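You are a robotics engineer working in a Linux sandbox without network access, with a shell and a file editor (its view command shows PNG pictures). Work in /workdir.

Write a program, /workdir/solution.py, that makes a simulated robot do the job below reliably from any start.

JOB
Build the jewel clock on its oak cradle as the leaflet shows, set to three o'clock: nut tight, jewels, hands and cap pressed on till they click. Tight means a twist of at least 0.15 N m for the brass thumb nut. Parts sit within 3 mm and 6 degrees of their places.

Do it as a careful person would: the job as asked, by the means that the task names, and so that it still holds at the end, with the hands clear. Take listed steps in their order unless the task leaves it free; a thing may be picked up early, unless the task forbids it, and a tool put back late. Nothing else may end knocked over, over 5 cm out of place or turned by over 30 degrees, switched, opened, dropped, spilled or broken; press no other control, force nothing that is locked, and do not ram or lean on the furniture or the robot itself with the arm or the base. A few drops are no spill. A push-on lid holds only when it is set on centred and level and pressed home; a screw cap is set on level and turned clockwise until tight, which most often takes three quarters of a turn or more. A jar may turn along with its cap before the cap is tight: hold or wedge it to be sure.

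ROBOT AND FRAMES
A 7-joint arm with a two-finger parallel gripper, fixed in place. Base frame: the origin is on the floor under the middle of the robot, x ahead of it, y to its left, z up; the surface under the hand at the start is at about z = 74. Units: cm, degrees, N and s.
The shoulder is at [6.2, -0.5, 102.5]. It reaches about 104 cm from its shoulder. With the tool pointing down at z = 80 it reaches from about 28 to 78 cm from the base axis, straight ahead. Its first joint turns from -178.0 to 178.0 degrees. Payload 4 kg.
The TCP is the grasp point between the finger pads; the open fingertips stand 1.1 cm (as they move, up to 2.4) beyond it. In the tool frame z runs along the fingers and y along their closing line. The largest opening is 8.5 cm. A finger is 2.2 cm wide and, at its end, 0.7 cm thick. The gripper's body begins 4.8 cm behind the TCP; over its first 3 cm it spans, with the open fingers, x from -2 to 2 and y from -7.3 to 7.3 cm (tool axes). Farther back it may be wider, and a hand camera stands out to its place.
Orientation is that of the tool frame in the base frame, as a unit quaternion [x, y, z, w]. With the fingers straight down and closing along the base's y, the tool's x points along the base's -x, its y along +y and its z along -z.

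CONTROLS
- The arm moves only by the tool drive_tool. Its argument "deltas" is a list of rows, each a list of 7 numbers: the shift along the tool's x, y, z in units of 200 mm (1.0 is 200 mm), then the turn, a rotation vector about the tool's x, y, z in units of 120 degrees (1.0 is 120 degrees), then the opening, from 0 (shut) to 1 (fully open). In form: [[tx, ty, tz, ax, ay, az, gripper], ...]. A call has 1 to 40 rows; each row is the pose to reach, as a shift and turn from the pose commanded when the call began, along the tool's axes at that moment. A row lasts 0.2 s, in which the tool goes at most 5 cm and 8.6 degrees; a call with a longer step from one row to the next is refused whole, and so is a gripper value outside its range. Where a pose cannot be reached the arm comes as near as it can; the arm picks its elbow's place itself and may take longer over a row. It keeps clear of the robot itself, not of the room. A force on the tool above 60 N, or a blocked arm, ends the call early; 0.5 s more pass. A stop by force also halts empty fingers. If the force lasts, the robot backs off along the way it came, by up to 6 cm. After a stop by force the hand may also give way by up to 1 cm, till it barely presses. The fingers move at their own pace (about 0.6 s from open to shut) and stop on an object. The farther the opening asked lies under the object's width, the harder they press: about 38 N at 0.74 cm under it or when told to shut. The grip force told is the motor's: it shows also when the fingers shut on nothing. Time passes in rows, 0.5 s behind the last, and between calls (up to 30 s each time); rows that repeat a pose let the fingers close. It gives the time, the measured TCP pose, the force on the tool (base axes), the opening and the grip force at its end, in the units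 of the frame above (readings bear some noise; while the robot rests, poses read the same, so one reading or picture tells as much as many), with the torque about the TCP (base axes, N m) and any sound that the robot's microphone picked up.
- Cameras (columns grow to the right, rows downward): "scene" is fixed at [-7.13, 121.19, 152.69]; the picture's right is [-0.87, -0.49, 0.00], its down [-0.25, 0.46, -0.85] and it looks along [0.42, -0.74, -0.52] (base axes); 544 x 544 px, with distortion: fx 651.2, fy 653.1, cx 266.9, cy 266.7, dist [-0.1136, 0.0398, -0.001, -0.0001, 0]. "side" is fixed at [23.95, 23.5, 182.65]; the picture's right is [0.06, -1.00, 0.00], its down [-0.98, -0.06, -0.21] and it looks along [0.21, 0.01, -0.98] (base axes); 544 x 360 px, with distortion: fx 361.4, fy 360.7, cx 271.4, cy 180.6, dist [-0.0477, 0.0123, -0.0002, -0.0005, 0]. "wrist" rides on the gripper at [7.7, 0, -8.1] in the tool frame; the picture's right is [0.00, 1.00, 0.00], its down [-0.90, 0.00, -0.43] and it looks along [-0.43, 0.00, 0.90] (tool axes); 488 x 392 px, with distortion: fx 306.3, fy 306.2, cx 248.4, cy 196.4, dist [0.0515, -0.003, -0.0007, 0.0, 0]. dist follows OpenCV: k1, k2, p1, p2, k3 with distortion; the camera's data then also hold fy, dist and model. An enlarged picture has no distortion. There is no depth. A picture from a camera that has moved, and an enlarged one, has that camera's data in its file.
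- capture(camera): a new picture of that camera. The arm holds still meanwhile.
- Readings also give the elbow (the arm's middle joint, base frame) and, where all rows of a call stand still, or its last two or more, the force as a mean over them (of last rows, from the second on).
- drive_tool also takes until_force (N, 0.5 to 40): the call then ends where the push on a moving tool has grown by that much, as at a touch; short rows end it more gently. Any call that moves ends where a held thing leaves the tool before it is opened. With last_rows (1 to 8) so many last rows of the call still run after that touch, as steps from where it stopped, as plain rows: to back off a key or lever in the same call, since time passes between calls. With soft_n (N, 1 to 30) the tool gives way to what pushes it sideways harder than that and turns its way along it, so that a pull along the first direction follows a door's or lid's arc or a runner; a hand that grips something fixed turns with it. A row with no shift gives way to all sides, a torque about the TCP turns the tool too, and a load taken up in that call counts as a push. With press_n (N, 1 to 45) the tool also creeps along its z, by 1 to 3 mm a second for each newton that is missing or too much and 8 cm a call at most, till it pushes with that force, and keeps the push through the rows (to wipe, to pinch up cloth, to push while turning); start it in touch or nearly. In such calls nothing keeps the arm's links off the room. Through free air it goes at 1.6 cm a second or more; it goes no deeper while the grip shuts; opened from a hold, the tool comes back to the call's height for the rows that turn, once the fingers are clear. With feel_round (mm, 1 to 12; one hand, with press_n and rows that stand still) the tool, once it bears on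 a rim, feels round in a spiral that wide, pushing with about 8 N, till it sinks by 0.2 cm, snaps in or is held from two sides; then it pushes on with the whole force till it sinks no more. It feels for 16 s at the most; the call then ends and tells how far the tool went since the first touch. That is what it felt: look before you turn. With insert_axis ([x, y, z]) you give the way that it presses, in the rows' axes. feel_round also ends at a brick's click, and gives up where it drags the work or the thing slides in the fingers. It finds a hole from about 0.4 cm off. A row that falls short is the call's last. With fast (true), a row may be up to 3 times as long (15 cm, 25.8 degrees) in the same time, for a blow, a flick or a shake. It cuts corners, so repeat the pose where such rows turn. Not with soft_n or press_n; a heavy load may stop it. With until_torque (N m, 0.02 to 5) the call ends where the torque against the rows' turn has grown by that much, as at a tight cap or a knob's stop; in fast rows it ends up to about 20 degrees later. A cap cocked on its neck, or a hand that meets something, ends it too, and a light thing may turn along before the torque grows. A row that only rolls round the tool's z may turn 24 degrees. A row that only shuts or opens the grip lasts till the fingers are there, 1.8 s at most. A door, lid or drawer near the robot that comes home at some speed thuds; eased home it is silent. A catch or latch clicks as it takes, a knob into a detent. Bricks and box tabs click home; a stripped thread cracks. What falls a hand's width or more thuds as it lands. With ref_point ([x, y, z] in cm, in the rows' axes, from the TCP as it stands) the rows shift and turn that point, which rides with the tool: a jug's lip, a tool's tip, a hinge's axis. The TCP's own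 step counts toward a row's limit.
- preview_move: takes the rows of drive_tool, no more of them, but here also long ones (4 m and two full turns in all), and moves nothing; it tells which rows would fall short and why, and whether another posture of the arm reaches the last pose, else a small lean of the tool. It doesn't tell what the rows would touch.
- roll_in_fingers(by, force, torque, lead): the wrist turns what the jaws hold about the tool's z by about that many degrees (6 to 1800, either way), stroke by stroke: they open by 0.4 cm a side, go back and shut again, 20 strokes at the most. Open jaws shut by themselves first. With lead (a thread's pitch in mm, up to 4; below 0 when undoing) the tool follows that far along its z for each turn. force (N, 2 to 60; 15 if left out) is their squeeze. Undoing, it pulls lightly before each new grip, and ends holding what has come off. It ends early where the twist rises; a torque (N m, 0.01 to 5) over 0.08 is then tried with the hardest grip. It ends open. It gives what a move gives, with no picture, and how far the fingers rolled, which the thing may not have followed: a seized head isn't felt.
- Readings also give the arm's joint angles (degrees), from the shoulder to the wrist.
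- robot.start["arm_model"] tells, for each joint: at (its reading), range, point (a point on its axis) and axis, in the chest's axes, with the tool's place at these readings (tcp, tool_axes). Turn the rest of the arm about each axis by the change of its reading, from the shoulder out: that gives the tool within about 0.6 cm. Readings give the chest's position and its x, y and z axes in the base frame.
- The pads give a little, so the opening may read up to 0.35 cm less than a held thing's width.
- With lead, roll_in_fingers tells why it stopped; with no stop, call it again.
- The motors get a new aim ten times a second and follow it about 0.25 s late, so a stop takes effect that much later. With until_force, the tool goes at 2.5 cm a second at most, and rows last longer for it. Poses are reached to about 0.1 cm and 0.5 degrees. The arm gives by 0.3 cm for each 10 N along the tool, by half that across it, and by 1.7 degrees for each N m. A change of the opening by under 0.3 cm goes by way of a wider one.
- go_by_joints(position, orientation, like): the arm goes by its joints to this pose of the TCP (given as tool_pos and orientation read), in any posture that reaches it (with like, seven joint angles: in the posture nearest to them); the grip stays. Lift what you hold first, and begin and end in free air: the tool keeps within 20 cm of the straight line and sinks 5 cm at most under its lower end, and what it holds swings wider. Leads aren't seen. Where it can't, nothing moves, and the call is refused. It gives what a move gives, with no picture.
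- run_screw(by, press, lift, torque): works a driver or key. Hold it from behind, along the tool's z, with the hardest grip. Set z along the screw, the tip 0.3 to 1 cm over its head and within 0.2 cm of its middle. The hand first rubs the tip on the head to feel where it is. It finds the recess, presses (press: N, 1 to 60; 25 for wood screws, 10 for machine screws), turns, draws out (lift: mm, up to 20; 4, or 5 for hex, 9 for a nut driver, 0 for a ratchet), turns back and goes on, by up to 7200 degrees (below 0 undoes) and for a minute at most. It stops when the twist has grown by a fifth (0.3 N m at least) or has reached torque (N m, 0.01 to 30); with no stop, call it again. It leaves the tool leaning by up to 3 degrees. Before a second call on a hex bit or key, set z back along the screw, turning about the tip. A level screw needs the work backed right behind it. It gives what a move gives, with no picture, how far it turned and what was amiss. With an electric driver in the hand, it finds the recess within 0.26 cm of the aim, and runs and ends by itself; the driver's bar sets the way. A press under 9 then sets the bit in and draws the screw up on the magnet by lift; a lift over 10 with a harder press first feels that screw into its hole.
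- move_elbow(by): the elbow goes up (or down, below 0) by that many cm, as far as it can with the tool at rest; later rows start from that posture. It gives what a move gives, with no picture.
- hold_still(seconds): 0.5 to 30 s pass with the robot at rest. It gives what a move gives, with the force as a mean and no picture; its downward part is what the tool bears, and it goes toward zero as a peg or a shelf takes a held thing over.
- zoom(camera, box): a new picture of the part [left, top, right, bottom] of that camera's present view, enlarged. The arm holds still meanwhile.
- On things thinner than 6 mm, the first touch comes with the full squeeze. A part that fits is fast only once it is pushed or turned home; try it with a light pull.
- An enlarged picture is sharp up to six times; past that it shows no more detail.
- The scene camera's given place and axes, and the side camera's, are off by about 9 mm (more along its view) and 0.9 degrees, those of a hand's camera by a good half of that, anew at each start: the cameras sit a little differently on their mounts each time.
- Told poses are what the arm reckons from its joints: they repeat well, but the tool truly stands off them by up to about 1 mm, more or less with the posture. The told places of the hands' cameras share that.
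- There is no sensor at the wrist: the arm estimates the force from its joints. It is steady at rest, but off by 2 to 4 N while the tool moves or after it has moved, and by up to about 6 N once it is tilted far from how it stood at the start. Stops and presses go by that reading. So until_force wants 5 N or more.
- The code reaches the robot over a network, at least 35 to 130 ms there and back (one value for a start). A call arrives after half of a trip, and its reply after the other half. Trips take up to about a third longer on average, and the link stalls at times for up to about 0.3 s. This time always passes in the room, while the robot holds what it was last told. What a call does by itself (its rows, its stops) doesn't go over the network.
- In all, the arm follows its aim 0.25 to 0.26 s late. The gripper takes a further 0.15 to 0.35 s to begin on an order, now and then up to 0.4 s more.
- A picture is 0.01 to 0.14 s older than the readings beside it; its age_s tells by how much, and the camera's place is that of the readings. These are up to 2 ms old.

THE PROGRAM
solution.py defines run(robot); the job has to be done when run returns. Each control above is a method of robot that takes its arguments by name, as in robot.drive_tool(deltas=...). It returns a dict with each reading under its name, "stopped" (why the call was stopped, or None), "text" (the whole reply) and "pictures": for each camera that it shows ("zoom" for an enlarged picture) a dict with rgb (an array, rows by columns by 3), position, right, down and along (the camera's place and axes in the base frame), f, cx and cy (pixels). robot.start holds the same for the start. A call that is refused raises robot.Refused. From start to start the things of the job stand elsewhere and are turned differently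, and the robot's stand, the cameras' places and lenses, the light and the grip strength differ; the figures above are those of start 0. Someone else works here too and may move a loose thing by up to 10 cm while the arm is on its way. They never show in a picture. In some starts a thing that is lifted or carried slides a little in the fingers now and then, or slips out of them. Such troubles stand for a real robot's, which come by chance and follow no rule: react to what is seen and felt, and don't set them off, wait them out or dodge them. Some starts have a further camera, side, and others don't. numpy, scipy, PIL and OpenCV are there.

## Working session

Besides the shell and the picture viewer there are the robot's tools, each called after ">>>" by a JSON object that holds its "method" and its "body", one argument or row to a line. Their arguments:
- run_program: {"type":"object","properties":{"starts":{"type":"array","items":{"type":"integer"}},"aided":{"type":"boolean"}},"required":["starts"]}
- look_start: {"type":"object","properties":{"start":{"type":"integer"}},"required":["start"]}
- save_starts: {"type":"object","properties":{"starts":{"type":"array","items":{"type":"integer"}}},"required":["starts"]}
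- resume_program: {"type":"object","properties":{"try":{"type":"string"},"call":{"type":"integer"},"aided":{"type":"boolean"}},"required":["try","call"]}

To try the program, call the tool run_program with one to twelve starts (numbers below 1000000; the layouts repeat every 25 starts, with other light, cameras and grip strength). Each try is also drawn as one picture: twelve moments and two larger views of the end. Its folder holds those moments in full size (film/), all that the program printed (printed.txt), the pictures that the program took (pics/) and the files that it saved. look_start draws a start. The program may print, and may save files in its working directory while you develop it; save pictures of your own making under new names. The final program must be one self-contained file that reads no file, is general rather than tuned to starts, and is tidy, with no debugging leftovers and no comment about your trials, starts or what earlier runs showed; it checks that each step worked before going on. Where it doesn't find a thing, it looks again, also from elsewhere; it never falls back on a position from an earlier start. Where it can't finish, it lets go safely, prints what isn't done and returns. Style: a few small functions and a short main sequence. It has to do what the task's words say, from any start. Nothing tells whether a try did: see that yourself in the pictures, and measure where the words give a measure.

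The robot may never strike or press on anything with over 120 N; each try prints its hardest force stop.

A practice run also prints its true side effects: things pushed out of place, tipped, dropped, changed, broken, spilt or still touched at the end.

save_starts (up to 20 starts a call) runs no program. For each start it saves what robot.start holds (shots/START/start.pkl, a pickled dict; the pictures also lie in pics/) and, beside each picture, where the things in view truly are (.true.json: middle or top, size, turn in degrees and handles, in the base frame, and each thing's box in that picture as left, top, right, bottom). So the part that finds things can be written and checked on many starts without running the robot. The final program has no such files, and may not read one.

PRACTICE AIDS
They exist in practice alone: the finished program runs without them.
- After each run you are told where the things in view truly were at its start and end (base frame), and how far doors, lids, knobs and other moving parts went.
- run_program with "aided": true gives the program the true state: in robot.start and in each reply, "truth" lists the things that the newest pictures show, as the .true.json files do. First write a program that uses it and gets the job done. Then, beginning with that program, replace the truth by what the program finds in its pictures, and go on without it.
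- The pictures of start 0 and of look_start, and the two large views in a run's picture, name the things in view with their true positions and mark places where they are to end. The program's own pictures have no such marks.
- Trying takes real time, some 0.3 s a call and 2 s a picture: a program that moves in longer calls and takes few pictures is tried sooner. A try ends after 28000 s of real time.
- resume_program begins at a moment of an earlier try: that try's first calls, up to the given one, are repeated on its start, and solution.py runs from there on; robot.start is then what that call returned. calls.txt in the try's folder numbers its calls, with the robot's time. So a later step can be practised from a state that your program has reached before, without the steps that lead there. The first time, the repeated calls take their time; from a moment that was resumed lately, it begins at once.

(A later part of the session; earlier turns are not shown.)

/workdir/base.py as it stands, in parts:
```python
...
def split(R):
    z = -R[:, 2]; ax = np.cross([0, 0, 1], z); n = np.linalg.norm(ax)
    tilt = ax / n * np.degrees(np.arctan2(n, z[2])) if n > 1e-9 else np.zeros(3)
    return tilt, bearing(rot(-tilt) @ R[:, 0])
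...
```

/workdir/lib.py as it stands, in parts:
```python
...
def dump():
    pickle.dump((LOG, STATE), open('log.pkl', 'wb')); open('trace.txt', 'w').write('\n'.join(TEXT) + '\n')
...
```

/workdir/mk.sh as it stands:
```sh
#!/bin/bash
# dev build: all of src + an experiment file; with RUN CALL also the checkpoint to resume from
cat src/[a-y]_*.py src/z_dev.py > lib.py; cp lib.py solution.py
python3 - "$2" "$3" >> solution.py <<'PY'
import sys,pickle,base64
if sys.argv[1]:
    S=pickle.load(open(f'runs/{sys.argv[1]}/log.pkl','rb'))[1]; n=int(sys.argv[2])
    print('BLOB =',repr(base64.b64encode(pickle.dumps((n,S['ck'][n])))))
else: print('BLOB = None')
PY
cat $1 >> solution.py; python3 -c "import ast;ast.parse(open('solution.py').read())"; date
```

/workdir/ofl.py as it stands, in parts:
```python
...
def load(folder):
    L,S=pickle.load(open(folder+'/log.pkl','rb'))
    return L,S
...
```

```bash
cd /workdir && cat src/h_bench.py src/i_grasp.py
```

```text
# ---------------------------------------------------------------- the bench: what stands in the hand's way

SLACK = 1.3  # how much wider than a part the fingers open to take it
FURNITURE = np.array([(-99, 99, -99, 99, BENCH_Z), (-16, 16, -40, 40, BOARD_Z), (0, 99, 42.5, 99, 4.5),
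                      (-99, 99, -99, -58, 99)])  # table, board, tray and wall: x and y from and to, and the top
CRADLE_BLOCK = np.array([(-9.2, 11.2, -9.2, 9.2, 0)])
BULK = {"face": [(9.2, 0.6), (2.3, 1.6)], "movement": [(3.4, 1.6), (0.6, 7.2)], "ring": [(1.2, 0.4)], "washer": [(1.4, 0.4)],
        "nut": [(1.2, 0.8)], "hand": [(0.8, 0.9)], "cap": [(0.7, 1.3)], **{colour: [(1.0, 1.7)] for colour in HUES}}


def hand_points(width, slack=SLACK):
    """Points on the fingers, open and shut on this width, then points that keep the rest of the hand 1 cm clear."""
    tip, near = fingertip(width), width / 2
    pads = [(x, s * y, z) for x in (-1.1, -0.55, 0, 0.55, 1.1) for s in (-1, 1)
            for y, z in [(near, tip), (near + 0.7, tip), (near + slack / 2 + 0.75, tip - 0.05), (near + slack / 2 + 1.7, tip - 1.5)]]
    links = [(x, s * y, z) for x in (-2.6, 0, 2.6) for s in (-1, 1) for y, z in [(near + 4.5, -1), (1.5, -1), (7.5, -4), (4, -4)]]
    body = [r * toward(a) + z * Z for r, z in [(4.8, -7), (5, -12), (5.5, -18), (5.5, -26), (6, -33)] for a in range(0, 360, 45)]
    fittings = [(x, y, z) for x, z in [(10.2, -8), (7.5, -6), (-7, -8), (9, -16)] for y in (-2.5, 2.5)]
    return np.array(pads), np.array(links + body + fittings)


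def gaps_to_blocks(points, blocks):
    x, y, z = np.moveaxis(points, -1, 0)[..., None]
    x0, x1, y0, y1, top = blocks.T
    return np.maximum(np.max([x0 - x, x - x1, y0 - y, y - y1], 0) - 0.1, z - top)


class Bench:
    """What is known of the bench: the clock so far, the loose parts and the part in the fingers."""

    def __init__(self, arm):
        self.arm = arm
        self.frame = self.clock = calibrate(arm, find_cradle(arm))
        self.survey = Survey(arm, self.frame)
        self.survey.look_everywhere()
        self.todo = list(PARTS)
        self.part = self.held = None  # the part in the fingers and its pose in the tool's frame
        self.lost_at = None
        self.runout = 0 * Z  # where the shaft stands in the face's hole

    def seat(self, part):
        return self.clock @ pose(self.runout * (part.seat[2, 3] > 2.5)) @ part.seat

    def near_clock(self, point):
        return norm((point - self.clock[:3, 3])[:2]) < 12

    def fitted(self):
        return [part for part in PARTS if part not in self.todo]

    def has(self, shape):
        return any(part.shape is shape for part in self.fitted())

    def posts(self, own=()):
        """All but the thing at the points own, as upright cylinders in the base frame: x, y, radius and top."""
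        things = [(apply(self.clock, (9.9, y, 0)), [(0.4, 1.5)]) for y in (-1.45, 1.45)]
        things += [(self.seat(part)[:3, 3], BULK[part.kind]) for part in self.fitted()]
        things += [(apply(self.clock, socket), [(1.1, 0.45)]) for socket in SOCKETS if self.has(FACE)]
        for kind in dict.fromkeys(part.kind for part in self.todo):
            count, rise = {"face": (1, 0.5), "movement": (1, 0), "ring": (1, 1.3), "washer": (1, 1.3)}.get(kind, (4, 0))
            things += [(spot + (rise - 0.7) * Z, np.add(BULK[kind], (0.1, 0))) for spot in self.survey.spots(kind, 0.45)[:count]
                       if all(norm((spot - point)[:2]) > 1.2 for point in own)]
        things += [(apply(self.frame, (-11.5, y, BOARD_Z)), [(0.4, 1.8)]) for y in (24.5, 30.5)]  # the ring's and washer's pegs
        return np.array([(*foot[:2], radius, foot[2] + height) for foot, bulk in things for radius, height in bulk])

    def gaps(self, points, posts):
        """Roughly how far each point is from the nearest thing."""
        local = apply(inv(self.frame), points)
        x, y, z = np.moveaxis(local, -1, 0)[..., None]
        leaflet = np.max([20.5 + 0.45 * z - x, abs(y) - 29, z - 26], 0)
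        rounds = np.maximum(norm(points[..., None, :2] - posts[:, :2]) - posts[:, 2] - 0.2, points[..., 2:] - posts[:, 3])
        cradle = gaps_to_blocks(apply(inv(self.clock), points), CRADLE_BLOCK)
        return np.concatenate([gaps_to_blocks(local, FURNITURE), cradle, rounds, leaflet], -1).min(-1)

    def aloft(self, T):
        """The pose raised till the hand and its load pass over everything: low, but high near the shaft and the tray."""
        pads, rest = hand_points(max(self.arm.width, self.arm.opening if self.part is None else 0))
        load = apply(self.held, self.part.corners) if self.part else pads
        points = apply(T, np.r_[pads, rest + 0.5 * Z, load])
        local = apply(inv(self.frame), points)
        shaft = self.clock[:3, 3:].T if self.has(MOVEMENT) else self.survey.spots("movement", 0.45)[:1]
        tall = (norm(points[:, None, :2] - shaft[:, :2]) < 4).any(1) | (local[:, 0] > -3) & (local[:, 1] > 39.5)
        return nudged(T, max(0, (np.where(tall, 6.4 + 0.6 * self.has(CAP), 3.2) - local[:, 2]).max()) * Z)

    def rise(self):
        self.arm.move(self.aloft(self.arm.at))

    def travel(self, goal):
        """Up, across and down to the goal."""
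        if abs(self.arm.reply["joint angles"][2]) > 35:
            self.rise()
            self.arm.raise_elbow()
        start = self.aloft(self.arm.at)
        path = [start] + line_to(start, self.aloft(goal), 2.8 if self.part else 4.0)
        heights = np.array([self.aloft(T)[2, 3] for T in path])
        heights[:-1] = np.maximum(heights[:-1], heights[1:])
        heights[1:] = np.maximum(heights[1:], heights[:-1])
        heights = np.minimum(np.maximum.accumulate(heights), np.maximum.accumulate(heights[::-1])[::-1])
        path = [nudged(T, (height - T[2, 3]) * Z) for T, height in zip(path, heights)]
        self.arm.move(path[0], *path, path[-1], goal, step=3.0 if self.part else 4.6)

    def look_at(self, point, half):
        """Two enlarged pictures of a place, from either side."""
        distance, views = max(22, 2.6 * half), []
        for aside in (-distance / 4, distance / 4):
            self.travel(self.arm.viewpoint(point, distance, aside=aside))
            views.append(self.arm.picture(point, half))
        return views

    def look_across(self, point, half):
        """Up to two slanting pictures of a place, from the left and from the right."""
        views, posts, hand = [], self.posts(), hand_points(FULL_OPENING)[1]
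        for side in (-1, 1):
            poses = [self.arm.viewpoint(point, max(20, 2.6 * half), side * heading, -17) for heading in (90, 60, 120, 30)]
            for T in [T for T in poses if self.gaps(apply(T, hand), posts).min() > 1][:1]:
                self.travel(T)
                views.append(self.arm.picture(point, half))
        return views


# ---------------------------------------------------------------- finding things

def tilt_of(T):
    return np.degrees(np.arccos(np.clip(T[2, 2], -1, 1)))


def lowest(part, T):
    return apply(T, part.corners)[:, 2].min()


def darkness(view, point):
    """How light the picture is at a point, as a share of what lies around it."""
    def light(radius):
        pixels = view.project(point + np.array([radius * toward(angle) for angle in range(0, 360, 20)]))
        return np.median([view.lab[v, u, 0] for u, v in pixels.clip(0, view.size - 1).astype(int)])
    return light(0.45) / light(1.8)


def fit_lying(views, bench, shape, ways, centre, spot, span):
    """The best fit of a shape that lies on the bench in one of these ways, with its centre near the spot."""
    guesses = []
    for way in ways:
        T = pose(turn=turn_of(bench.frame)) @ way
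        guesses.append(nudged(T, np.r_[(spot - apply(T, centre))[:2], spot[2] - 0.9 - apply(T, shape.corners)[:, 2].min()]))
    return best_fit(views, shape, search(views, shape, guesses, span, 1.4)[:12])


def fit_hand(views, bench, spot):
    """Finds a dark hub first and then the blade on it; returns which hand it is and its pose."""
    hub = fit_lying(views, bench, HUB, FLAT, 0.42 * Z, spot, 2.5)
    centre = apply(hub, 0.42 * Z)
    trace("hub", support(views, HUB, hub)[0], np.array([darkness(view, centre) for view in views]))
    if min(darkness(view, centre) for view in views) > 0.65:
        return HUB, hub
    guesses = [pose(centre) @ way @ pose(-0.42 * Z) for way in STREWN]
    fits = [(shape, best_fit(views, shape, search(views, shape, guesses, 0.3, 0.6)[:12])) for shape in (HOUR, MINUTE)]
    return max(fits, key=lambda fit: support(views, *fit)[1])


def recognise(views, bench, part, spot):
    """The part's pose near the spot, or None if the pictures show something else; and whether that is in doubt."""
    shape = part.shape
    if part.kind == "hand":
        shape, T = fit_hand(views, bench, spot)
    else:
        T = fit_lying(views, bench, shape, part.turns, min(part.middle[2], 1) * Z, spot, 1.5 + 0.3 * min(part.radius, 7))
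    if part.folds > 1:
        T = best_fit(views, shape, [T @ pose(turn=360 * k / part.folds * Z) for k in range(part.folds)])
    share = support(views, shape, T)[0]
    trace("recognise", part.name, shape is part.shape, share, rel(shown(views, shape, T), bench.frame)); LOG and LOG[-1].update(spot=spot)
    if shape is not part.shape or share < part.least or part.kind == "hand" and support(views, HUB, T)[0] < 0.4:
        return None, shape is not HUB and 0.35 < share < 0.68
    return settle(views, bench, part, T), share < 0.68 or tilt_of(T) > 20


def settle(views, bench, part, T):
    """A part that lies nearly level lies quite level: on the table, the board, a peg, the cradle or the face."""
    rest = round(tilt_of(T) / 90) * 90
    if abs(tilt_of(T) - rest) < (4 if part.folds else 9):
        T = nudged(T, turn=swing(T[:3, 2], unit(T[:3, 2] * ((1, 1, 0) if rest == 90 else Z))))
        rise = min(bench.frame[2, 3] + np.array([BENCH_Z, BOARD_Z, BOARD_Z + 1, -0.4, 0, 0.6]) - lowest(part, T), key=abs)
        if abs(rise) < 0.45:
            T = refine(views, part.shape, nudged(T, rise * Z), SLIDE)
    return T


def examine(bench, part, spot):
    point, half = spot + (part.shape is MOVEMENT) * 2 * Z, min(part.radius + 2.2, 12.5)
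    views = bench.look_at(point, half)
    T, in_doubt = recognise(views, bench, part, spot)
    return recognise(views + bench.look_across(point, half), bench, part, spot)[0] if in_doubt else T


def find(bench, part):
    """Tries the likely places in turn, and looks over the bench again when they fail."""
    for _ in range(3):
        tried = [bench.seat(other)[:3, 3] for other in bench.fitted() if other.kind == part.kind]
        for _ in range(6):
            spots = [s for s in bench.survey.spots(part.kind, 0.25, bench.lost_at) if all(norm((s - t)[:2]) > 1.5 for t in tried)]
            if not spots:
                break
            T = examine(bench, part, spots[0])
            if T is not None:
                bench.lost_at = None
                return T
            tried.append(spots[0])
            bench.survey.look(spots[:1])
        bench.survey.look_everywhere()
        bench.lost_at = bench.clock[:3, 3]
    raise Trouble("it is nowhere to be seen")


def find_clock(bench):
    """Finds the cradle, or the face on it, again after it may have been moved."""
    shape, folds = (FACE_ON_CRADLE, 12) if bench.has(FACE) else (CRADLE, 1)
    views = bench.look_at(bench.clock[:3, 3], 15)
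    T, _ = track(views, shape, [bench.clock @ pose(turn=yaw * Z) for yaw in range(0, 360 // folds, 3)], 11, SLIDE)
    T = best_fit(views, shape, [T @ pose(turn=360 * k / folds * Z) for k in range(folds)], SLIDE)
    trace("clock", support(views, shape, T)[0], rel(T, bench.clock))
    if support(views, shape, T)[0] > 0.4 and (norm((T - bench.clock)[:3, 3]) > 0.25 or norm(turn_of(inv(bench.clock) @ T)) > 1):
        bench.clock = T


# ---------------------------------------------------------------- choosing a hold

LEANS = (-35, 55)  # how far the hand can lean, with its camera underneath and on top
SHIFTS = np.array([(x, 0, z) for x in np.arange(-1.5, 1.6, 0.25) for z in np.arange(-0.4, 1.3, 0.05)])


def lean_of(T):
    return np.degrees(np.arctan2(T[2, 0], -T[2, 2]))


def approaches(bench, T):
    """The ways to come at a part from above: cost, and the tool's heading and angle in the part's frame."""
    level = np.cross(T[:3, 2], Z) if 5 < tilt_of(T) < 175 else bench.frame[:3, 1]
    for heading in bearing(level @ T[:3, :3]) + np.arange(0, 360, 15):
        for angle in range(-180, 180, 5):
            tool = T @ pointing((0, 0, 0), heading, angle)
            if abs(tool[2, 1]) < 0.25 and LEANS[0] - 1 < lean_of(tool) < LEANS[1] + 1 and reachable(tool @ pose(-3 * Z)):
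                yield abs(tilt_and_heading(tool)[1]) / 150 + 2 * abs(tool[2, 1]) + abs(lean_of(tool)) / 100, heading, angle


def hold_at(bench, part, T, posts, heading, angle, up, keep):
    """The best hold from one direction whose fingers stay above keep along up: its cost and the tool in the part's frame."""
    G, tip = pointing(part.middle, heading, angle) @ pose(-fingertip(part.width) * Z), fingertip(part.width)
    pads, rest = hand_points(part.width)
    pads = pads + SHIFTS[:, None]
    line = apply(inv(G), np.linspace(*part.side, 15)[:, None] * Z) - SHIFTS[:, None]
    inside = np.minimum(1.1 - abs(line[..., 0]), tip - line[..., 2] + 0.15 * abs(np.cos(np.radians(angle))))
    contact = (inside / 0.3).clip(0, 1).mean(1)
    clash = np.maximum(0.12 - bench.gaps(apply(T @ G, pads), posts).min(1), keep - (apply(G, pads) @ up).min(1))
    own = apply(inv(G), part.shape.points[::2]) if part.folds else np.zeros((1, 3))
    own = own[abs(abs(own[:, 1]) - part.width / 2 - 0.8) < 0.7] - SHIFTS[:, None]
    clash = np.maximum(clash, 0.12 + np.minimum(1.1 - abs(own[..., 0]), tip - own[..., 2]).max(1, initial=-1))
    cost = 3 * (1 - contact) + 10 * (0.3 - contact).clip(0) + 20 * clash.clip(0) + 0.4 * abs(SHIFTS[:, 0])
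    G = G @ pose(SHIFTS[cost.argmin()])
    return cost.min() + 3 * max(0, -bench.gaps(apply(T @ G, rest), posts).min()), G


def best_hold(bench, part, T, options, limit):
    """Picks among (cost, heading, angle, up, keep) options; returns the tool's pose in the part's frame, or None, and up."""
    posts, best = bench.posts(apply(T, np.r_[part.shape.points[::3], [part.middle]])), (limit, None, None)
    for extra, *option in sorted(options, key=lambda option: option[0]):
        if extra > best[0] - 0.5:
            break
        cost, G = hold_at(bench, part, T, posts, *option)
        if cost < 4.5 and cost + extra < best[0] and reachable(T @ G) and reachable(nudged(T @ G, 7 * Z)):
            best = (cost + extra, G, option[2]); note = cost, extra, option[:2], lean_of(T @ G), tilt_and_heading(T @ G)[1]
    trace("hold", *(note if best[1] is not None else ["none"]))
    return best[1:]


def plan_fitting(bench, part, T):
    """A hold in which the part can go straight to its seat, or None."""
    options = []
    for cost, heading, angle in approaches(bench, T):
        if abs(angle) <= 30:
            tool = bench.seat(part) @ pointing(3 * Z, heading, angle)
            if not part.folds:
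                options.append((cost + abs(angle) / 15, heading, angle, Z, part.keep))
            elif reachable(tool) and reachable(nudged(tool, 8 * Z)):
                options.append((cost + abs(angle) / 15 + abs(tilt_and_heading(tool)[1]) / 150, heading, angle, Z, part.keep))
    return best_hold(bench, part, T, options, 7)[0]


def plan_turning(bench, part, T):
    """A hold in which the part can be set down upright, or else on its side, and its direction that will then be up."""
    options = []
    for cost, heading, angle in approaches(bench, T):
        for rest, more in [(0, 0), (90, 4), (-90, 4), (180, 8)]:
            lean = np.clip(wrap(angle - rest), *LEANS)
            askew = abs(wrap(angle - rest - lean))
            up = (pointing(0 * Z, heading, angle) @ inv(pointing(0 * Z, 0, lean)))[:3, 2]
            floor = (part.corners @ up).min()
            if askew <= 15 and (rest == 0 or floor > -max(1.6, part.width * 0.8) or part.shape is MOVEMENT):
                options.append((cost + more + askew / 8 + abs(lean) / 60, heading, angle, up, floor + 0.1))
    return best_hold(bench, part, T, options, 16)


# ---------------------------------------------------------------- taking and setting down

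def pick(bench, part, T, G):
    """Looks once more from just above, takes the part and lifts it."""
    arm = bench.arm
    arm.opening = part.width + SLACK
    bench.travel(nudged(T @ G, 5 * Z))
    view = arm.picture(apply(T, part.middle), min(part.radius + 1.2, 7))
    seen, share = track([view], part.shape, [T], 0.6, SLIDE if part.folds or tilt_of(T) % 180 > 5 else SLIDE[:5] + (99,))
    trace("above", share, rel(seen, T), rel(view.tool, arm.at))
    if share < 0.38:
        raise Trouble("it has been moved")
    arm.move(nudged(seen @ G, 2.2 * Z))
    if arm.move(seen @ G, step=0.5, until_force=9) and arm.at[2, 3] > (seen @ G)[2, 3] + 0.25:
        raise Miss("the fingers met something")
    held = inv(arm.at) @ seen
    arm.grip(part.shut)
    trace("grip", arm.width, arm.reply["gripper_force"])
    if abs(arm.width - part.width + 0.05) > 0.35:
        arm.grip(part.width + SLACK)
        raise Miss("the fingers missed it")
    bench.part, bench.held = part, nudged(held, -apply(held, part.middle)[1] * Y)
    bench.survey.forget(apply(seen, part.middle), 1.5 if part.kind == "hand" else part.radius + 0.6)
    arm.move(nudged(arm.at, 2.5 * Z), step=1)


def let_go(bench, slack):
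    """Eases any push and opens the fingers a little."""
    arm = bench.arm
    if norm((arm.reading() - arm.at)[:3, 3]) > 0.12:
        arm.move(arm.reading())
    arm.grip(arm.width + slack)
    bench.part = bench.held = None


def free_spot(bench, lean):
    """The tool's pose that stands its load on a clear part of the board, where the hand can lean either way."""
    part, posts, best = bench.part, bench.posts(), (-np.inf, None)
    for x in range(-12, 13, 2):
        for y in (*range(-36, -12, 2), *range(14, 37, 2)):
            spot = apply(bench.frame, (x, y, BOARD_Z))
            tool = pointing(spot, azimuth(spot), lean)
            T = tool @ bench.held
            tool = nudged(tool, np.r_[(spot - apply(T, part.middle))[:2], spot[2] - lowest(part, T)])
            room = min((norm(posts[:, :2] - spot[:2]) - posts[:, 2]).min(), abs(y) - 9.5, 17 - abs(x), 41 - abs(y)) - part.radius
            clash = -bench.gaps(apply(tool, hand_points(part.width)[1]), posts).clip(max=0).min()
            worth = min(room, 4) - 2 * clash - abs(norm((spot - SHOULDER)[:2]) - 50) / 5 - norm((tool - bench.arm.at)[:3, 3]) / 50
            if worth > best[0] and reachable(tool) and reachable(nudged(tool, 8 * Z)):
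                best = worth, tool
    if best[1] is None:
        raise Trouble("there is no room to set it down")
    trace("spot", best[0], lean, rel(best[1], bench.frame)[:3])
    return best[1]


def set_down(bench, up=Z):
    """Stands the held part on the board, with its direction up as nearly upward as the hand can lean."""
    arm, part = bench.arm, bench.part
    up = bench.held[:3, :3] @ up
    tool = free_spot(bench, np.clip(np.degrees(np.arctan2(up[0], -up[2])), *LEANS))
    spot = apply(tool @ bench.held, part.middle)
    bench.travel(nudged(tool, 1.3 * Z))
    arm.move(nudged(tool, -0.1 * Z), step=0.25, until_force=6); say(arm, "down")
    let_go(bench, SLACK)
    bench.survey.expect(part.kind, spot)
    arm.move(nudged(arm.at, 2.5 * Z), step=1.5)


def plan_shove(bench, part, T):
    """The shut hand's poses before and after a short push that brings a part onto more open ground."""
    centre, own = apply(T, part.middle), apply(T, part.shape.points[::3])
    posts, best = bench.posts(np.r_[own, [centre]]), (-np.inf, None, None)
    pads, rest = hand_points(0, 0)
    foot, top = own[:, 2].min(), own[norm((own - centre)[:, :2]) < part.width / 2 + 0.1, 2].max()
    around = np.r_[centre[:2], foot + 0.3] + np.array([(part.width / 2 + 1.4) * toward(a) for a in range(0, 360, 30)])
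    for heading in range(0, 360, 15):
        way = 1.8 * toward(heading)
        blocked = bench.gaps(own + way + 0.25 * Z, posts).min() < 0 or apply(inv(bench.frame), centre + way)[0] < TABLE_EDGE + 1.5
        room = bench.gaps(around + way, posts).clip(-0.5, 0.3).mean()
        for tip in np.arange(foot + 0.15, top - 0.2, 0.05):
            behind = np.r_[centre[:2], tip + fingertip(0)] - (part.width / 2 + 1.1) * toward(heading)
            start = pointing(behind, azimuth(centre) + (heading - azimuth(centre)) % 180 - 90)
            path = [nudged(start, k * (way + 0.4 * toward(heading))) for k in (0, 0.5, 1)]
            if all(bench.gaps(apply(P, pads), posts).min() > 0.12 and bench.gaps(apply(P, rest), posts).min() > 0 for P in path):
                if room > best[0] and not blocked and reachable(path[0]) and reachable(path[-1]):
                    best = room, path[0], path[-1]
                break
    if best[1] is None:
        raise Trouble("the fingers cannot get at it")
    trace("shove", best[0], rel(best[1], bench.frame)[:3], rel(best[2], bench.frame)[:3])
    return best[1:]


def shove(bench, part, T):
    arm, (start, end) = bench.arm, plan_shove(bench, part, T)
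    arm.opening = 0
    bench.travel(nudged(start, 2 * Z))
    if not arm.move(start, step=0.4, until_force=7):
        arm.move(end, step=0.25, until_force=7); say(arm, "shoved")
    bench.rise()
    bench.survey.look([apply(T, part.middle)])
    bench.lost_at = apply(T, part.middle)
```

```bash
cd /workdir && cat src/j_fit.py src/k_main.py src/z_dev.py; cat x0.py; cat ofl.py; cat pp.sh; cat show.py; cat t15.py
```

```text
# ---------------------------------------------------------------- fitting a part

def look_in_hand(bench, views):
    """Measures how the part now sits in the fingers: it may have turned as they shut, or slid since."""
    part, tool = bench.part, views[0].tool
    pivot = apply(bench.held, part.middle)
    rolls = (0, -14, 14) if part.keep < 0 else (0,)
    yaws = {0: (0,), 1: (0, -5, 5, -10, 10, -15, 15)}.get(part.folds, (0, -4, 4))
    guesses = [tool @ pose(pivot + slide * Z, (roll, pitch, 0)) @ pose(-pivot) @ bench.held @ pose(turn=yaw * Z)
               for slide in (0, 0.5, 1.0) for pitch in (0, -10, 10) for roll in rolls for yaw in yaws]
    T, share = track(views, part.shape, guesses, 0.7, (0, 0, 10, 0.7, 0.7, 0))
    trace("in hand", share, rel(inv(tool) @ T @ inv(bench.held) @ pose(pivot), pose(pivot)), bench.arm.width)
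    if share < 0.4:
        raise Trouble("it does not show clearly in the fingers")
    bench.held = inv(tool) @ T
    for view in views:
        view.covers.append((part.shape, T))


def tool_on_seat(bench):
    """Where the tool stands when its load is seated; a round part is turned so that the fingers have room."""
    part, posts = bench.part, bench.posts()
    pads = hand_points(part.width, 0.8)[0]
    tools = [bench.seat(part) @ pose(turn=spin * Z) @ inv(bench.held) for spin in ([0] if part.folds else range(0, 360, 15))]
    posts = posts[(posts[:, 3] > apply(tools[0], pads)[:, 2].min() + 0.3) & (norm(posts[:, :2] - bench.seat(part)[:2, 3]) > 2)]

    def cost(tool):
        room = (norm(apply(tool, pads[pads[:, 2] > 1.5])[:, None, :2] - posts[:, :2]) - posts[:, 2]).min(initial=0.9)
        return abs(tilt_and_heading(tool)[1]) / 100 - 3 * room + 9 * (not reachable(tool) or not reachable(nudged(tool, 8 * Z)))

    return min(tools, key=cost)


def line_up(bench):
    """Hangs the part over its seat, looks at both, and returns the tool's pose that seats it."""
    arm, part = bench.arm, bench.part
    tool, height = tool_on_seat(bench), part.entry + (1.3 if part.folds > 1 else 1.8)
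    bench.travel(nudged(tool, height * Z))
    for _ in range(3):
        if abs(arm.width - part.width) > 0.45:
            raise Trouble("it is no longer between the fingers")
        middle = apply(arm.at @ bench.held, part.middle)
        views = [arm.picture(middle - 1.5 * Z, 8 if part.clicks or part.folds else 4.5),
                 arm.picture(middle, min(part.width / 2 + 1.2, 4) if part.folds < 2 else 5)]
        look_in_hand(bench, views)
        if part.mark:
            clock, share = track(views[:1], part.mark, [bench.clock], 0.6, SLIDE if part.mark in (POCKET, FACE) else SLIDE[:5] + (99,))
            trace("mark", share, rel(clock, bench.clock))
            if share < 0.3:
                raise Trouble("its seat is not where it was")
            bench.clock = clock
        now, seat = arm.at @ bench.held, bench.seat(part)
        if not part.folds:
            seat = nudged(now, (seat - now)[:3, 3], swing(now[:3, 2], Z))
        tool = seat @ inv(bench.held)
        off = inv(arm.at) @ nudged(tool, height * Z)
        if norm(tilt_and_heading(tool)[0]) > 42 or not reachable(tool):
            raise Trouble("it sits askew in the fingers")
        if norm(off[:3, 3]) < 0.6 and norm(turn_of(off)) < 8:
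            break
        arm.move(nudged(tool, height * Z))
    return tool


def push_on(bench, tool):
    """Lowers the part onto its seat, feeling for the hole if it catches; returns whether it got there."""
    arm, part, snaps = bench.arm, bench.part, bench.arm.snaps

    def gap():
        return arm.reading()[2, 3] - tool[2, 3] - part.short

    def home():
        return arm.snaps > snaps if part.clicks else gap() < 0.3

    arm.move(nudged(tool, (part.entry + 0.5) * Z))
    arm.move(nudged(tool, (part.short - 0.3) * Z), step=0.2, until_force=7); say(arm, "in"); trace("gap", gap(), (arm.reading() - tool)[:2, 3])
    if part.keep < 0:  # a thin part that is past the shaft's tip slides down by itself
        return gap() + part.short < part.entry - 1.2
    for push in (12, 18):
        if home():
            break
        if gap() < 0.3:
            arm.move(nudged(arm.at, -0.8 * Z), step=0.1, until_force=push)
        else:
            arm.drive([arm.at] * 3, press_n=push - 3, feel_round=2.5, insert_axis=(-arm.at[2, :3]).tolist())
        say(arm, f"push {push}"); trace("gap", gap(), (arm.reading() - tool)[:2, 3])
    return home()


def mount(bench):
    """Puts the held part on its seat and lets go of it."""
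    arm, part = bench.arm, bench.part
    for _ in range(3):
        if push_on(bench, line_up(bench)):
            if part.shape is NUT:  # a quarter turn starts it on the thread
                axis = bench.clock[:3, 3]
                arm.drive([pose(axis - 0.008 * k * Z, -6.5 * k * Z) @ pose(-axis) @ arm.at for k in range(1, 15)], until_torque=0.15)
                say(arm, "first turn")
            let_go(bench, 0.8); say(arm, "let go")
            return
        arm.move(nudged(arm.at, (part.entry + 1) * Z), step=0.5)
    raise Trouble("it does not go on")


def tighten(bench):
    """Runs the nut down stroke by stroke, then pulls it up slowly to well over the twist asked."""
    arm, axis = bench.arm, bench.clock[:3, 3]
    grasp = pointing(axis + (2.17 + fingertip(2.35)) * Z, azimuth(axis) + 120)
    arm.opening = 3.5
    bench.travel(nudged(grasp, 2 * Z))
    for _ in range(18):
        arm.move(grasp, step=1)
        arm.grip(0)
        if abs(arm.width - 2.3) > 0.3:
            arm.grip(3.5)
            raise Trouble("the fingers missed it")
        snug = arm.roll(240, until_torque=0.13); say(arm, "stroke")
        tight = snug and arm.roll(45, step=1.5, until_torque=0.35)
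        if snug: say(arm, "tighten"); trace(tilt_and_heading(arm.at)[1])
        arm.grip(3.5)
        if tight:
            return
        arm.roll((tilt_and_heading(arm.at)[1] - 120 + 330) % 360 - 330)
    raise Trouble("it does not come tight")


def press_on_top(bench, part):
    """Presses on a part with the fingertips."""
    arm, seat, snaps = bench.arm, bench.seat(part)[:3, 3], bench.arm.snaps
    top = 1.6 if part.shape is MOVEMENT else part.corners[:, 2].max()
    tool = pointing(seat + (top + fingertip(part.straddle)) * Z, azimuth(seat))
    arm.opening = part.straddle
    bench.travel(nudged(tool, (part.entry + 0.8) * Z))
    for push in (8, 13, 18) if part.clicks else (7,):
        arm.move(nudged(tool, -(0.04 * push) * Z), step=0.2 if push < 9 else 0.1, until_force=push); say(arm, f"tamp {part.name} {push}")
        trace("top", arm.reading()[2, 3] - tool[2, 3])
        if arm.snaps > snaps:
            break
    bench.rise()


def is_near(T, seat, part, rise):
    """Whether a part lies on its seat, or at most rise above it."""
    off = inv(seat) @ T
    askew = tilt_of(off) > 3 + 11 * rise or part.folds and abs(turn_of(off)[2]) > 4.5
    return norm(off[:2, 3]) < 0.4 and -0.35 < off[2, 3] < rise and not askew


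def is_seated(bench, part, rise=0.22):
    """Measures the part on its seat from two sides, and with it where the clock now stands."""
    views = bench.look_at(apply(bench.seat(part), part.middle), np.clip(part.radius + 2, 5.5, 10))
    if bench.has(FACE):
        bench.clock = track(views, FACE, [bench.clock], 0.5, SLIDE)[0]
    shape, seat = (BARE_SHAFT, bench.clock) if part.shape is MOVEMENT else (part.shape, bench.seat(part))
    T = shown(views, shape, best_fit(views, shape, search(views, shape, [seat], 0.4, 1.0), (0, 0, 0, 2, 2, 0)))
    trace("seated", part.name, support(views, shape, T)[0], rel(T, seat))
    if support(views, shape, T)[0] < part.least or not is_near(T, seat, part, rise):
        return False
    if part.shape in (MOVEMENT, FACE):
        bench.clock = nudged(bench.clock, (T - seat)[:3, 3] * (1, 1, 0), turn_of(T @ inv(seat)) * Z * (part.shape is FACE))
    elif part.shape is RING:
        bench.clock = track(views, BARE_SHAFT, [bench.clock], 0.4, SLIDE[:5] + (99,))[0]
    elif part.shape in (NUT, HOUR, MINUTE):
        bench.runout = (apply(inv(bench.clock), T[:3, 3]) * (1, 1, 0)).clip(-0.15, 0.15); trace("runout", bench.runout)
    return True


def secure(bench, part):
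    """Makes sure that the part is home; for a jewel, its click tells that."""
    if part.shape is NUT:
        tighten(bench)
    bench.rise()
    if part.shape is not JEWEL and not is_seated(bench, part):
        press_on_top(bench, part)
        if not is_seated(bench, part):
            raise Trouble("it is not on its seat")


def loose_catches(bench):
    return sum(part.clicks for part in bench.fitted()) - (bench.arm.snaps - bench.arm.pops)


def review(bench):
    """Looks the clock over: what has come off is to be done again, and what has not clicked is pressed home."""
    views, rises = bench.look_at(bench.clock[:3, 3] + Z, 9.5), {}
    bench.clock = track(views, FACE, [bench.clock], 0.5, SLIDE)[0]
    for part in [part for part in bench.fitted()[::-1] if part.clicks]:
        T = shown(views, part.shape, refine(views, part.shape, bench.seat(part), LEVEL))
        trace("review", part.name, support(views, part.shape, T)[0], rel(T, bench.seat(part))[[0, 1, 2, 5]])
        if support(views, part.shape, T)[0] > part.least and is_near(T, bench.seat(part), part, 0.6):
            rises[part] = (T - bench.seat(part))[2, 3]
            for view in views:
                view.covers.append((part.shape, T))
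        elif loose_catches(bench) > 0:
            bench.todo = [other for other in PARTS if other in bench.todo or other is part]
            bench.lost_at = bench.seat(part)[:3, 3]
    covered = {HOUR: bench.has(MINUTE), MINUTE: bench.has(CAP)}
    for part in sorted(rises, key=rises.get, reverse=True):
        if loose_catches(bench) > 0 and not covered.get(part.shape):
            press_on_top(bench, part)
    if bench.lost_at is not None:
        bench.survey.look([bench.lost_at])


# ---------------------------------------------------------------- the job

def recover(bench):
    """Gets the hand empty and clear, and looks at what has changed."""
    arm, part = bench.arm, bench.part
    here = np.r_[apply(arm.at, 2 * Z)[:2], bench.frame[2, 3] + BOARD_Z]
    if part and abs(arm.width - part.width) < 0.45:
        set_down(bench)
    else:
        bench.part = bench.held = None
        bench.rise()
        bench.survey.look([here])
        bench.lost_at = here
    if bench.near_clock(here):
        find_clock(bench)


def attempt(bench, part, awkward):
    """Brings the part one step on: out of a tight place, upright, or onto its seat; returns whether it is fitted."""
    if bench.lost_at is None or not bench.near_clock(bench.lost_at) or not is_seated(bench, part, 0.7):
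        T = find(bench, part)
        hold, up = plan_fitting(bench, part, T), None
        if hold is None:
            hold, up = plan_turning(bench, part, T)
        if hold is None or awkward:
            shove(bench, part, T)
            return False
        pick(bench, part, T, hold)
        if up is not None:
            set_down(bench, up)
            return False
        mount(bench)
    bench.lost_at = None
    secure(bench, part)
    return True


def install(bench, part):
    """Fits a part, and starts over when something goes wrong."""
    trouble, misses = None, 0
    for _ in range(16):
        try:
            if trouble:
                recover(bench)
            trouble, awkward, misses = None, misses == 2, misses % 2
            if attempt(bench, part, awkward):
                return
            checkpoint(bench, "turned " + part.name)
        except Trouble as new:
            trouble, misses = new, misses + isinstance(new, Miss)
            print(f"{part.name}: {trouble}"); trace("TROUBLE", part.name, trouble)
    raise Trouble(f"the {part.name} could not be fitted")


def build(bench):
    for _ in range(len(PARTS) + 8):
        if bench.todo:
            TAG[0] = bench.todo[0].name; checkpoint(bench, "next " + bench.todo[0].name)
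            install(bench, bench.todo[0])
            bench.todo.pop(0)
            if loose_catches(bench) > 0 or not bench.todo:
                TAG[0] = "review"; checkpoint(bench, "review")
                review(bench)


def stand_clear(bench):
    """Sets down what the fingers still hold and lifts the hand away."""
    try:
        if bench.part:
            recover(bench)
        bench.rise()
        bench.arm.move(nudged(bench.arm.at, 5 * Z))
    except Trouble as trouble:
        print(f"Could not stand clear: {trouble}")


def main(robot):
    try:
        bench = restore(robot, BLOB) if BLOB else Bench(Arm(Proxy(robot)))
    except Trouble as trouble:
        print(f"Nothing is fitted: {trouble}")
        return
    try:
        build(bench)
    except Trouble as trouble:
        print(f"Stopped: {trouble}")
    stand_clear(bench)
    undone = [part.name for part in bench.todo] + ["a click that was not heard"] * (loose_catches(bench) > 0)
    print("Not done: " + ", ".join(undone) if undone else "The clock is built and shows three o'clock.")


def run(robot):
    try:
        main(robot)
    except Exception:
        traceback.print_exc()
    dump()


# ---- development hooks
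import os, pickle, time, traceback, base64, zlib
np.set_printoptions(precision=2, suppress=True, linewidth=170)
LOG = []
TAG = ['']
CALLS = [0]
def trace(*a):
    TEXT.append(' '.join(str(x) for x in [f'[{CALLS[0]}]', *[round(float(x), 2) if isinstance(x, (float, np.floating)) else x for x in a]]))
    if os.environ.get('ECHO'): print(TEXT[-1])
TEXT = []
_vinit = View.__init__
def _logged(self, picture, mount, fix, width):
    _vinit(self, picture, mount, fix, width)
    self.n = len(LOG)
    LOG.append(dict(picture={k: v for k, v in picture.items() if k != 'rgb'}, png=cv2.imencode('.png', picture['rgb'])[1].tobytes(), mount=mount, fix=fix, width=width, tag=TAG[0], call=CALLS[0], fits=[]))
View.__init__ = _logged
STATE = {}
def dump():
    pickle.dump((LOG, STATE), open('log.pkl', 'wb')); open('trace.txt', 'w').write('\n'.join(TEXT) + '\n')
def shown(views, shape, T):
    name = [k for k, v in globals().items() if v is shape]
    for v in views:
        if hasattr(v, 'n') and v.n < len(LOG): LOG[v.n]['fits'].append((v.outline(shape, T)[1]))
    return T
def rel(T, ref=np.eye(4)):
    D = inv(ref) @ T
    return np.r_[D[:3, 3], turn_of(D)].round(2)
class Proxy:
    def __init__(self, robot, verbose=False):
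        self._r, self.start, self.Refused, self.verbose = robot, robot.start, robot.Refused, verbose
    def __getattr__(self, name):
        def call(**k):
            r = getattr(self._r, name)(**k)
            CALLS[0] += 1
            STATE.setdefault('calls', []).append((CALLS[0], name, {a: b for a, b in k.items() if a != 'deltas'}, r['text']))
            return r
        return call
def say(arm, what):
    r = arm.reply
    skip = ('tool_pos','force','wrist_torque','grip_width','gripper_force','stopped','text','pictures','orientation','joint angles','elbow','chest position','chest axes','clock',"joints allow a turn about the tool's z of")
    extra = [l for l in r['text'].split('\n') if l.split(':')[0] not in skip]
    text = '|'.join(l for l in extra if not l.startswith('mean force')).replace("; the commanded pose now lies on the row's line, as far along as the tool got", '').replace('the force on the tool changed by as much as was asked', 'FORCE').replace('; the commanded pose is now the measured one', '').replace('the torque grew by the amount asked', 'TORQUE')
    trace(what, 'F', r['force'], 'Tz', r['wrist_torque'][2], 'w', r['grip_width'], text[:300])
def checkpoint(bench, name):
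    a = bench.arm
    maps = {k: zlib.compress((np.where(m > 0.15, m, 0).clip(0, 2.5) * 20000).astype(np.uint16).tobytes()) for k, m in bench.survey.maps.items()}
    w = a.robot.start['pictures']['wrist']
    STATE.setdefault('ck', {})[CALLS[0]] = dict(name=name, arm={k: v for k, v in vars(a).items() if k != 'robot'} | dict(reply={k: v for k, v in a.reply.items() if k != 'pictures'}),
        wrist={**w, 'rgb': np.zeros(w['rgb'].shape[:2] + (0,))}, maps=maps, rounds=bench.survey.rounds, todo=[p.name for p in bench.todo],
        bench={k: v for k, v in vars(bench).items() if k not in ('arm', 'survey', 'todo', 'part')} | dict(part=bench.part and bench.part.name), extra=dict(EXTRA))
    trace('==', name, a.reply['clock'], 'J3', a.reply['joint angles'][2])
EXTRA = {}
def restore(robot, blob):
    call, c = pickle.loads(base64.b64decode(blob))
    CALLS[0] = call
    p = Proxy(robot); p.start = {**robot.start, 'pictures': {'wrist': c['wrist']}}
    a = Arm.__new__(Arm); vars(a).update(c['arm']); a.robot = p
    if 'clicks' in c['arm']: a.snaps, a.pops = a.clicks, 0; c['bench']['runout'] = np.array([-0.08, 0, 0])
    b = Bench.__new__(Bench); vars(b).update(c['bench']); b.arm = a
    b.part = b.part and [q for q in PARTS if q.name == b.part][0]
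    b.survey = Survey(a, b.frame); b.survey.rounds = c['rounds']
    b.survey.maps = {k: np.frombuffer(zlib.decompress(m), np.uint16).reshape(PLAN.shape[:2]) / 20000 for k, m in c['maps'].items()}
    b.todo = [q for q in PARTS if q.name in c['todo']]
    EXTRA.update(c['extra'])
    return b

from lib import *
import pickle, glob, json
def load(folder):
    L,S=pickle.load(open(folder+'/log.pkl','rb'))
    return L,S
def view(e):
    p=dict(e['picture']); p['rgb']=cv2.imdecode(np.frombuffer(e['png'],np.uint8),1)
    v=View(p,e['mount'],e['fix'],e['width']); LOG.clear(); v.tag=e['tag']; return v
def bgr(v): return np.ascontiguousarray(v.rgb[...,::-1])
def sheet(ims,out,cols=3,scale=1):
    ims=[cv2.resize(i,None,fx=scale,fy=scale,interpolation=cv2.INTER_AREA if scale<1 else cv2.INTER_CUBIC) for i in ims]
    H=max(i.shape[0] for i in ims); W=max(i.shape[1] for i in ims); rows=(len(ims)+cols-1)//cols
    M=np.zeros((rows*H,cols*W,3),np.uint8)
    for k,i in enumerate(ims):
        r,c=divmod(k,cols); M[r*H:r*H+i.shape[0],c*W:c*W+i.shape[1]]=i
        cv2.putText(M,str(k),(c*W+4,r*H+16),0,0.5,(0,255,255),1)
    cv2.imwrite(out,M)
def draw(im,v,shape,T,col=(0,255,0)):
    _,px,_,_=v.outline(shape,T)
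    for p in px: cv2.circle(im,tuple(np.round(p*16).astype(int)),8,col,-1,cv2.LINE_AA,4)
    return im
#!/bin/bash
# compact view of a printed.txt
sed -e 's/; the commanded pose now lies on the row.s line, as far along as the tool got//; s/the force on the tool changed by as much as was asked/FORCE/; s/; the commanded pose is now the measured one//; s/mean force/mF/; s/  */ /g; s/\[ /[/g; s/-0\. /0 /g; s/ 0\. / 0 /g; s/0\.\]/0]/g; s/ \]/]/g' $(ls runs/$1/printed.txt runs/$1/trace.txt 2>/dev/null | tail -1) | grep -v -E "${2:-^$}" | cut -c1-${3:-260}
import os
import sys
from ofl import *
# show.py cols scale RUN:callA-callB[,callC-callD] ...
cols=int(sys.argv[1]); sc=float(sys.argv[2]); ims=[]
for spec in sys.argv[3:]:
    run,rs=spec.split(':'); L,S=load('runs/'+run)
    rs=[[int(x) for x in (r.split('-')*2)[:2]] for r in rs.split(',')]
    for n,e in enumerate(L):
        if not any(a<=e['call']<=b for a,b in rs): continue
        im=cv2.imdecode(np.frombuffer(e['png'],np.uint8),1)[...,::-1].copy()
        g=float(os.environ.get('G',1))
        if g!=1: im=(255*(im/255)**g).astype(np.uint8)
        if not os.environ.get('RAW'):
          for px,col in zip(e.get('fits',[]),[(0,255,0),(255,0,255),(255,255,0),(0,0,255)]*5):
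            for p in px: cv2.circle(im,tuple(int(x) for x in np.round(p*16)),10,col,-1,cv2.LINE_AA,4)
        im=cv2.resize(im,None,fx=sc,fy=sc,interpolation=cv2.INTER_AREA if sc<1 else cv2.INTER_CUBIC)
        cv2.putText(im,f"{run[-8:]} #{n} c{e.get('call')} {e['tag']}",(30,16),0,0.45,(255,255,255),1)
        ims.append(im)
sheet(ims,'v/show.png',cols)
import sys
from ofl import *
run,kind=sys.argv[1:3]; P=np.array([float(x) for x in sys.argv[3].split(',')])
L,S=load('runs/'+run); ck=S['ck']; F=ck[min(ck)]['bench']['frame']
p=apply(inv(F),P); print(p); i,j=np.unravel_index(norm(PLAN[...,:2]-p[:2]).argmin(),PLAN.shape[:2])
ims=[]
for n,e in enumerate(L):
    if e['picture']['f']>330 or not e['fix'][0,3] or e['call']>int(sys.argv[4]): continue
    v=view(e); lab,seen=plan_view(v,F)
    if not seen[i,j]: continue
    M=likenesses(lab); w=np.s_[i-6:i+7,j-6:j+7]
    print(n,e['call'],{k:round(float(m[w].max()),2) for k,m in M.items() if m[w].max()>0.25 or k==kind}, 'hole',stands_out(-lab[...,0],0.3,0.85)[w].max().round(1),'tint',blurred(tint(lab,92,20),0.7)[i,j].round(1), lab[i+5,j].round(0))
    a=cv2.cvtColor(lab,cv2.COLOR_Lab2BGR)[max(i-20,0):i+20,j-20:j+20]
    ims.append(cv2.resize((a*255).astype(np.uint8),(200,200),interpolation=cv2.INTER_NEAREST))
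sheet(ims,'v/show.png',7)
```

```bash
cd /workdir && ls runs shots shots/2 shots/2/pics; nproc; free -g | head -2; python3 -c "
import json,glob
f=sorted(glob.glob('shots/2/pics/*.true.json'))
print(f)
for g in f:
  d=json.load(open(g)); print(type(d), len(d)); 
print(json.dumps(d)[:1500])
"; cat t16.py; cat t13.py
```

```text
runs:
002_start1
003_start0
004_start0
005_start0
006_start0
007_start0
008_start0
009_start0
009_start11
009_start2
010_start0
011_start1
011_start10
011_start12
011_start3
011_start4
011_start5
011_start6
011_start7
011_start8
011_start9
012_start26
012_start27
012_start28
012_start29
012_start30
012_start31
012_start32
012_start33
012_start34
012_start36
013_start0
014_start0
014_start10
015_start0
016_start0
017_start0
017_start10
017_start4
017_start9
018_start1
018_start2
018_start3
018_start4
018_start5
018_start6
018_start7
018_start8

shots:
0
1
10
11
12
2
3
4
5
6
7
8
9

shots/2:
pics
start.pkl

shots/2/pics:
000_scene.json
000_scene.png
000_scene.true.json
000_side.json
000_side.png
000_side.true.json
000_wrist.json
000_wrist.png
000_wrist.true.json
2
               total        used        free      shared  buff/cache   available
Mem:               3           0           3           0           0           3
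['shots/2/pics/000_scene.true.json', 'shots/2/pics/000_side.true.json', 'shots/2/pics/000_wrist.true.json']
<class 'dict'> 2
<class 'dict'> 2
<class 'dict'> 2
{"time_s": 0.0, "things": [{"name": "black clock movement", "centre": [39.6, 26.5, 78.2], "size": [5.6, 7.2, 7.2], "yaw": -151.0, "tilt": 13, "foot_top_z": [73.8, 82.5], "box": [183, 237, 229, 280]}, {"name": "red rubber ring", "centre": [27.6, 47.4, 76.1], "size": [2.4, 2.4, 0.4], "yaw": -45.0, "tilt": 0, "foot_top_z": [75.9, 76.3], "box": [324, 188, 341, 203]}, {"name": "cream clock face", "centre": [38.1, 58.2, 75.7], "size": [18.0, 19.8, 1.6], "yaw": 133.0, "tilt": 0, "foot_top_z": [74.9, 76.5], "box": [337, 205, 452, 291]}, {"name": "silver washer", "centre": [23.3, 51.6, 76.1], "size": [2.8, 2.8, 0.4], "yaw": -45.0, "tilt": 0, "foot_top_z": [75.9, 76.3], "box": [356, 159, 376, 178]}, {"name": "brass thumb nut", "centre": [30.5, 39.2, 75.3], "size": [2.4, 2.4, 0.8], "yaw": -56.0, "tilt": 0, "foot_top_z": [74.9, 75.7], "box": [269, 203, 285, 219]}, {"name": "red jewel", "centre": [51.9, 21.8, 75.7], "size": [2.0, 2.0, 1.7], "yaw": -38.0, "tilt": 0, "foot_top_z": [74.9, 76.6], "box": [172, 307, 184, 320]}, {"name": "orange jewel", "centre": [61.3, 3.4, 74.8], "size": [2.0, 2.0, 1.7], "yaw": -110.0, "tilt": 0, "foot_top_z": [74.0, 75.7]}, {"name": "yellow jewel", "centre": [58.2, 20.6, 75.7], "size": [2.0, 2.0, 1.7], "yaw": -56.0, "tilt": 0, "foot_top_z": [74.9, 76.6], "box": [169, 332, 181, 345]}, {"name": "green jewel", "centre": [75.3, 23.4, 75.7], "size": [2.0, 2.0, 1.7], "yaw": 17.0, "tilt": 0, "foot_top_z": [74.9, 76.6], "box": [191, 389, 201, 395]}, {"name": "blue je
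from ofl import *
L,S=load('runs/018_start6'); ck=S['ck']; C=ck[562]['bench']['clock']
vs=[view(e) for e in L[153:155]]
C=track(vs,FACE,[C],0.5,SLIDE)[0]; seat=C@PARTS[-2].seat
T=best_fit(vs,MINUTE,search(vs,MINUTE,[seat@pose(turn=a*Z) for a in range(-12,13,2)],0.4,1.0)[:5],(0,0,0,2,2,0))
print(support(vs,MINUTE,T),rel(T,seat))
ims=[draw(bgr(v),v,MINUTE,T) for v in vs]
for n in (151,152):
    e=L[n]; v=view(e); im=(255*(bgr(v)/255)**0.6).astype(np.uint8)
    for p in e['fits'][0]: cv2.circle(im,tuple(int(x) for x in np.round(p*16)),8,(0,255,0),-1,cv2.LINE_AA,4)
    ims.append(im)
ims[2]=cv2.resize(ims[2][196:,122:366],None,fx=2,fy=2,interpolation=cv2.INTER_CUBIC)
sheet(ims,'v/show.png',2,1.3)
import sys,time
from ofl import *
import lib
from multiprocessing import Pool
def job(a):
    run,kind,p,i=a
    L,S=load(run)
    class B: frame=S['cradle']
    vs=[view(e) for e in L[i:i+2]]
    out=[]; lib.trace=lambda *a: out.append([round(x,2) if isinstance(x,float) else x for x in a])
    t=time.time(); shape,T=fit_hand(vs,B,p)
    r=(run,i,out,'HOUR' if shape is HOUR else 'MIN' if shape else None, shape and round(support(vs,shape,T)[0],2), rel(T,B.frame),round(time.time()-t,1))
    return r,[draw(bgr(v),v,shape or HUB,T) for v in vs[:1]]
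jobs=[]
for run in sorted(glob.glob('runs/012_start*')):
    try: L,S=load(run)
    except Exception: continue
    if 'spots' not in S: continue
    jobs+=[(run,k,p,i) for k,p,i in S['spots'] if k=='hand']
with Pool(2) as P: R=P.map(job,jobs)
for r,_ in R: print(*r)
sheet([i for _,ims in R for i in ims],'v/show.png',5,0.6)
```

```bash
cd /workdir && cat > sv.py <<'EOF'
# builds cache of survey plan views
from ofl import *
import os
os.makedirs('cache',exist_ok=True)
for run in sorted(glob.glob('runs/01[2789]_start*')+glob.glob('runs/0[2-9]*_start*')):
    out='cache/'+run[5:]+'.pkl'
    if os.path.exists(out): continue
    try: L,S=load(run)
    except Exception as e: print(run,e); continue
    if 'ck' in S:
        c0=min(S['ck']); F=S['ck'][c0]['bench']['frame']
        if S['ck'][c0]['name']!='next movement': continue
    else: c0=1e9; F=S['cradle']
    es=[e for e in L if e['picture']['f']<330 and e['fix'][0,3] and e.get('call',0)<=c0]
    lay=int(run.split('start')[1])%25
    truth={}
    for f in glob.glob(f'shots/{lay}/pics/*.true.json'):
        for t in json.load(open(f))['things']:
            truth[(t['name'],tuple(t['centre']))]=t
    print(run,len(es),len(truth))
    pickle.dump((F,es,list(truth.values())),open(out,'wb'))
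EOF
./mk.sh x0.py; python3 sv.py; python3 - <<'EOF'
import pickle
F,es,t=pickle.load(open('/workdir/cache/018_start2.pkl','rb'))
for x in t: print(x['name'],x['centre'],x['tilt'])
EOF
```

```text
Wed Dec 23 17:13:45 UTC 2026
runs/012_start26 6 16
runs/012_start27 6 16
runs/012_start28 6 16
runs/012_start29 6 16
runs/012_start30 6 16
runs/012_start31 6 16
runs/012_start32 6 16
runs/012_start33 6 16
runs/012_start34 6 16
runs/012_start36 6 16
runs/017_start0 6 16
runs/017_start10 6 16
runs/017_start4 6 16
runs/017_start9 6 16
runs/018_start1 6 16
runs/018_start2 6 16
runs/018_start3 6 16
runs/018_start4 6 16
runs/018_start5 6 16
runs/018_start6 6 16
runs/018_start7 6 16
runs/018_start8 6 16
black clock movement [39.6, 26.5, 78.2] 13
red rubber ring [27.6, 47.4, 76.1] 0
cream clock face [38.1, 58.2, 75.7] 0
silver washer [23.3, 51.6, 76.1] 0
brass thumb nut [30.5, 39.2, 75.3] 0
red jewel [51.9, 21.8, 75.7] 0
orange jewel [61.3, 3.4, 74.8] 0
yellow jewel [58.2, 20.6, 75.7] 0
green jewel [75.3, 23.4, 75.7] 0
blue jewel [74.8, 9.9, 75.7] 0
purple jewel [85.3, 23.3, 75.7] 0
red jewel [49.1, 50.5, 75.7] 0
orange jewel [48.1, 24.0, 75.7] 0
yellow jewel [55.1, 9.3, 74.8] 180
green jewel [64.2, 0.5, 74.8] 0
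blue jewel [67.9, 22.9, 75.7] 0
```

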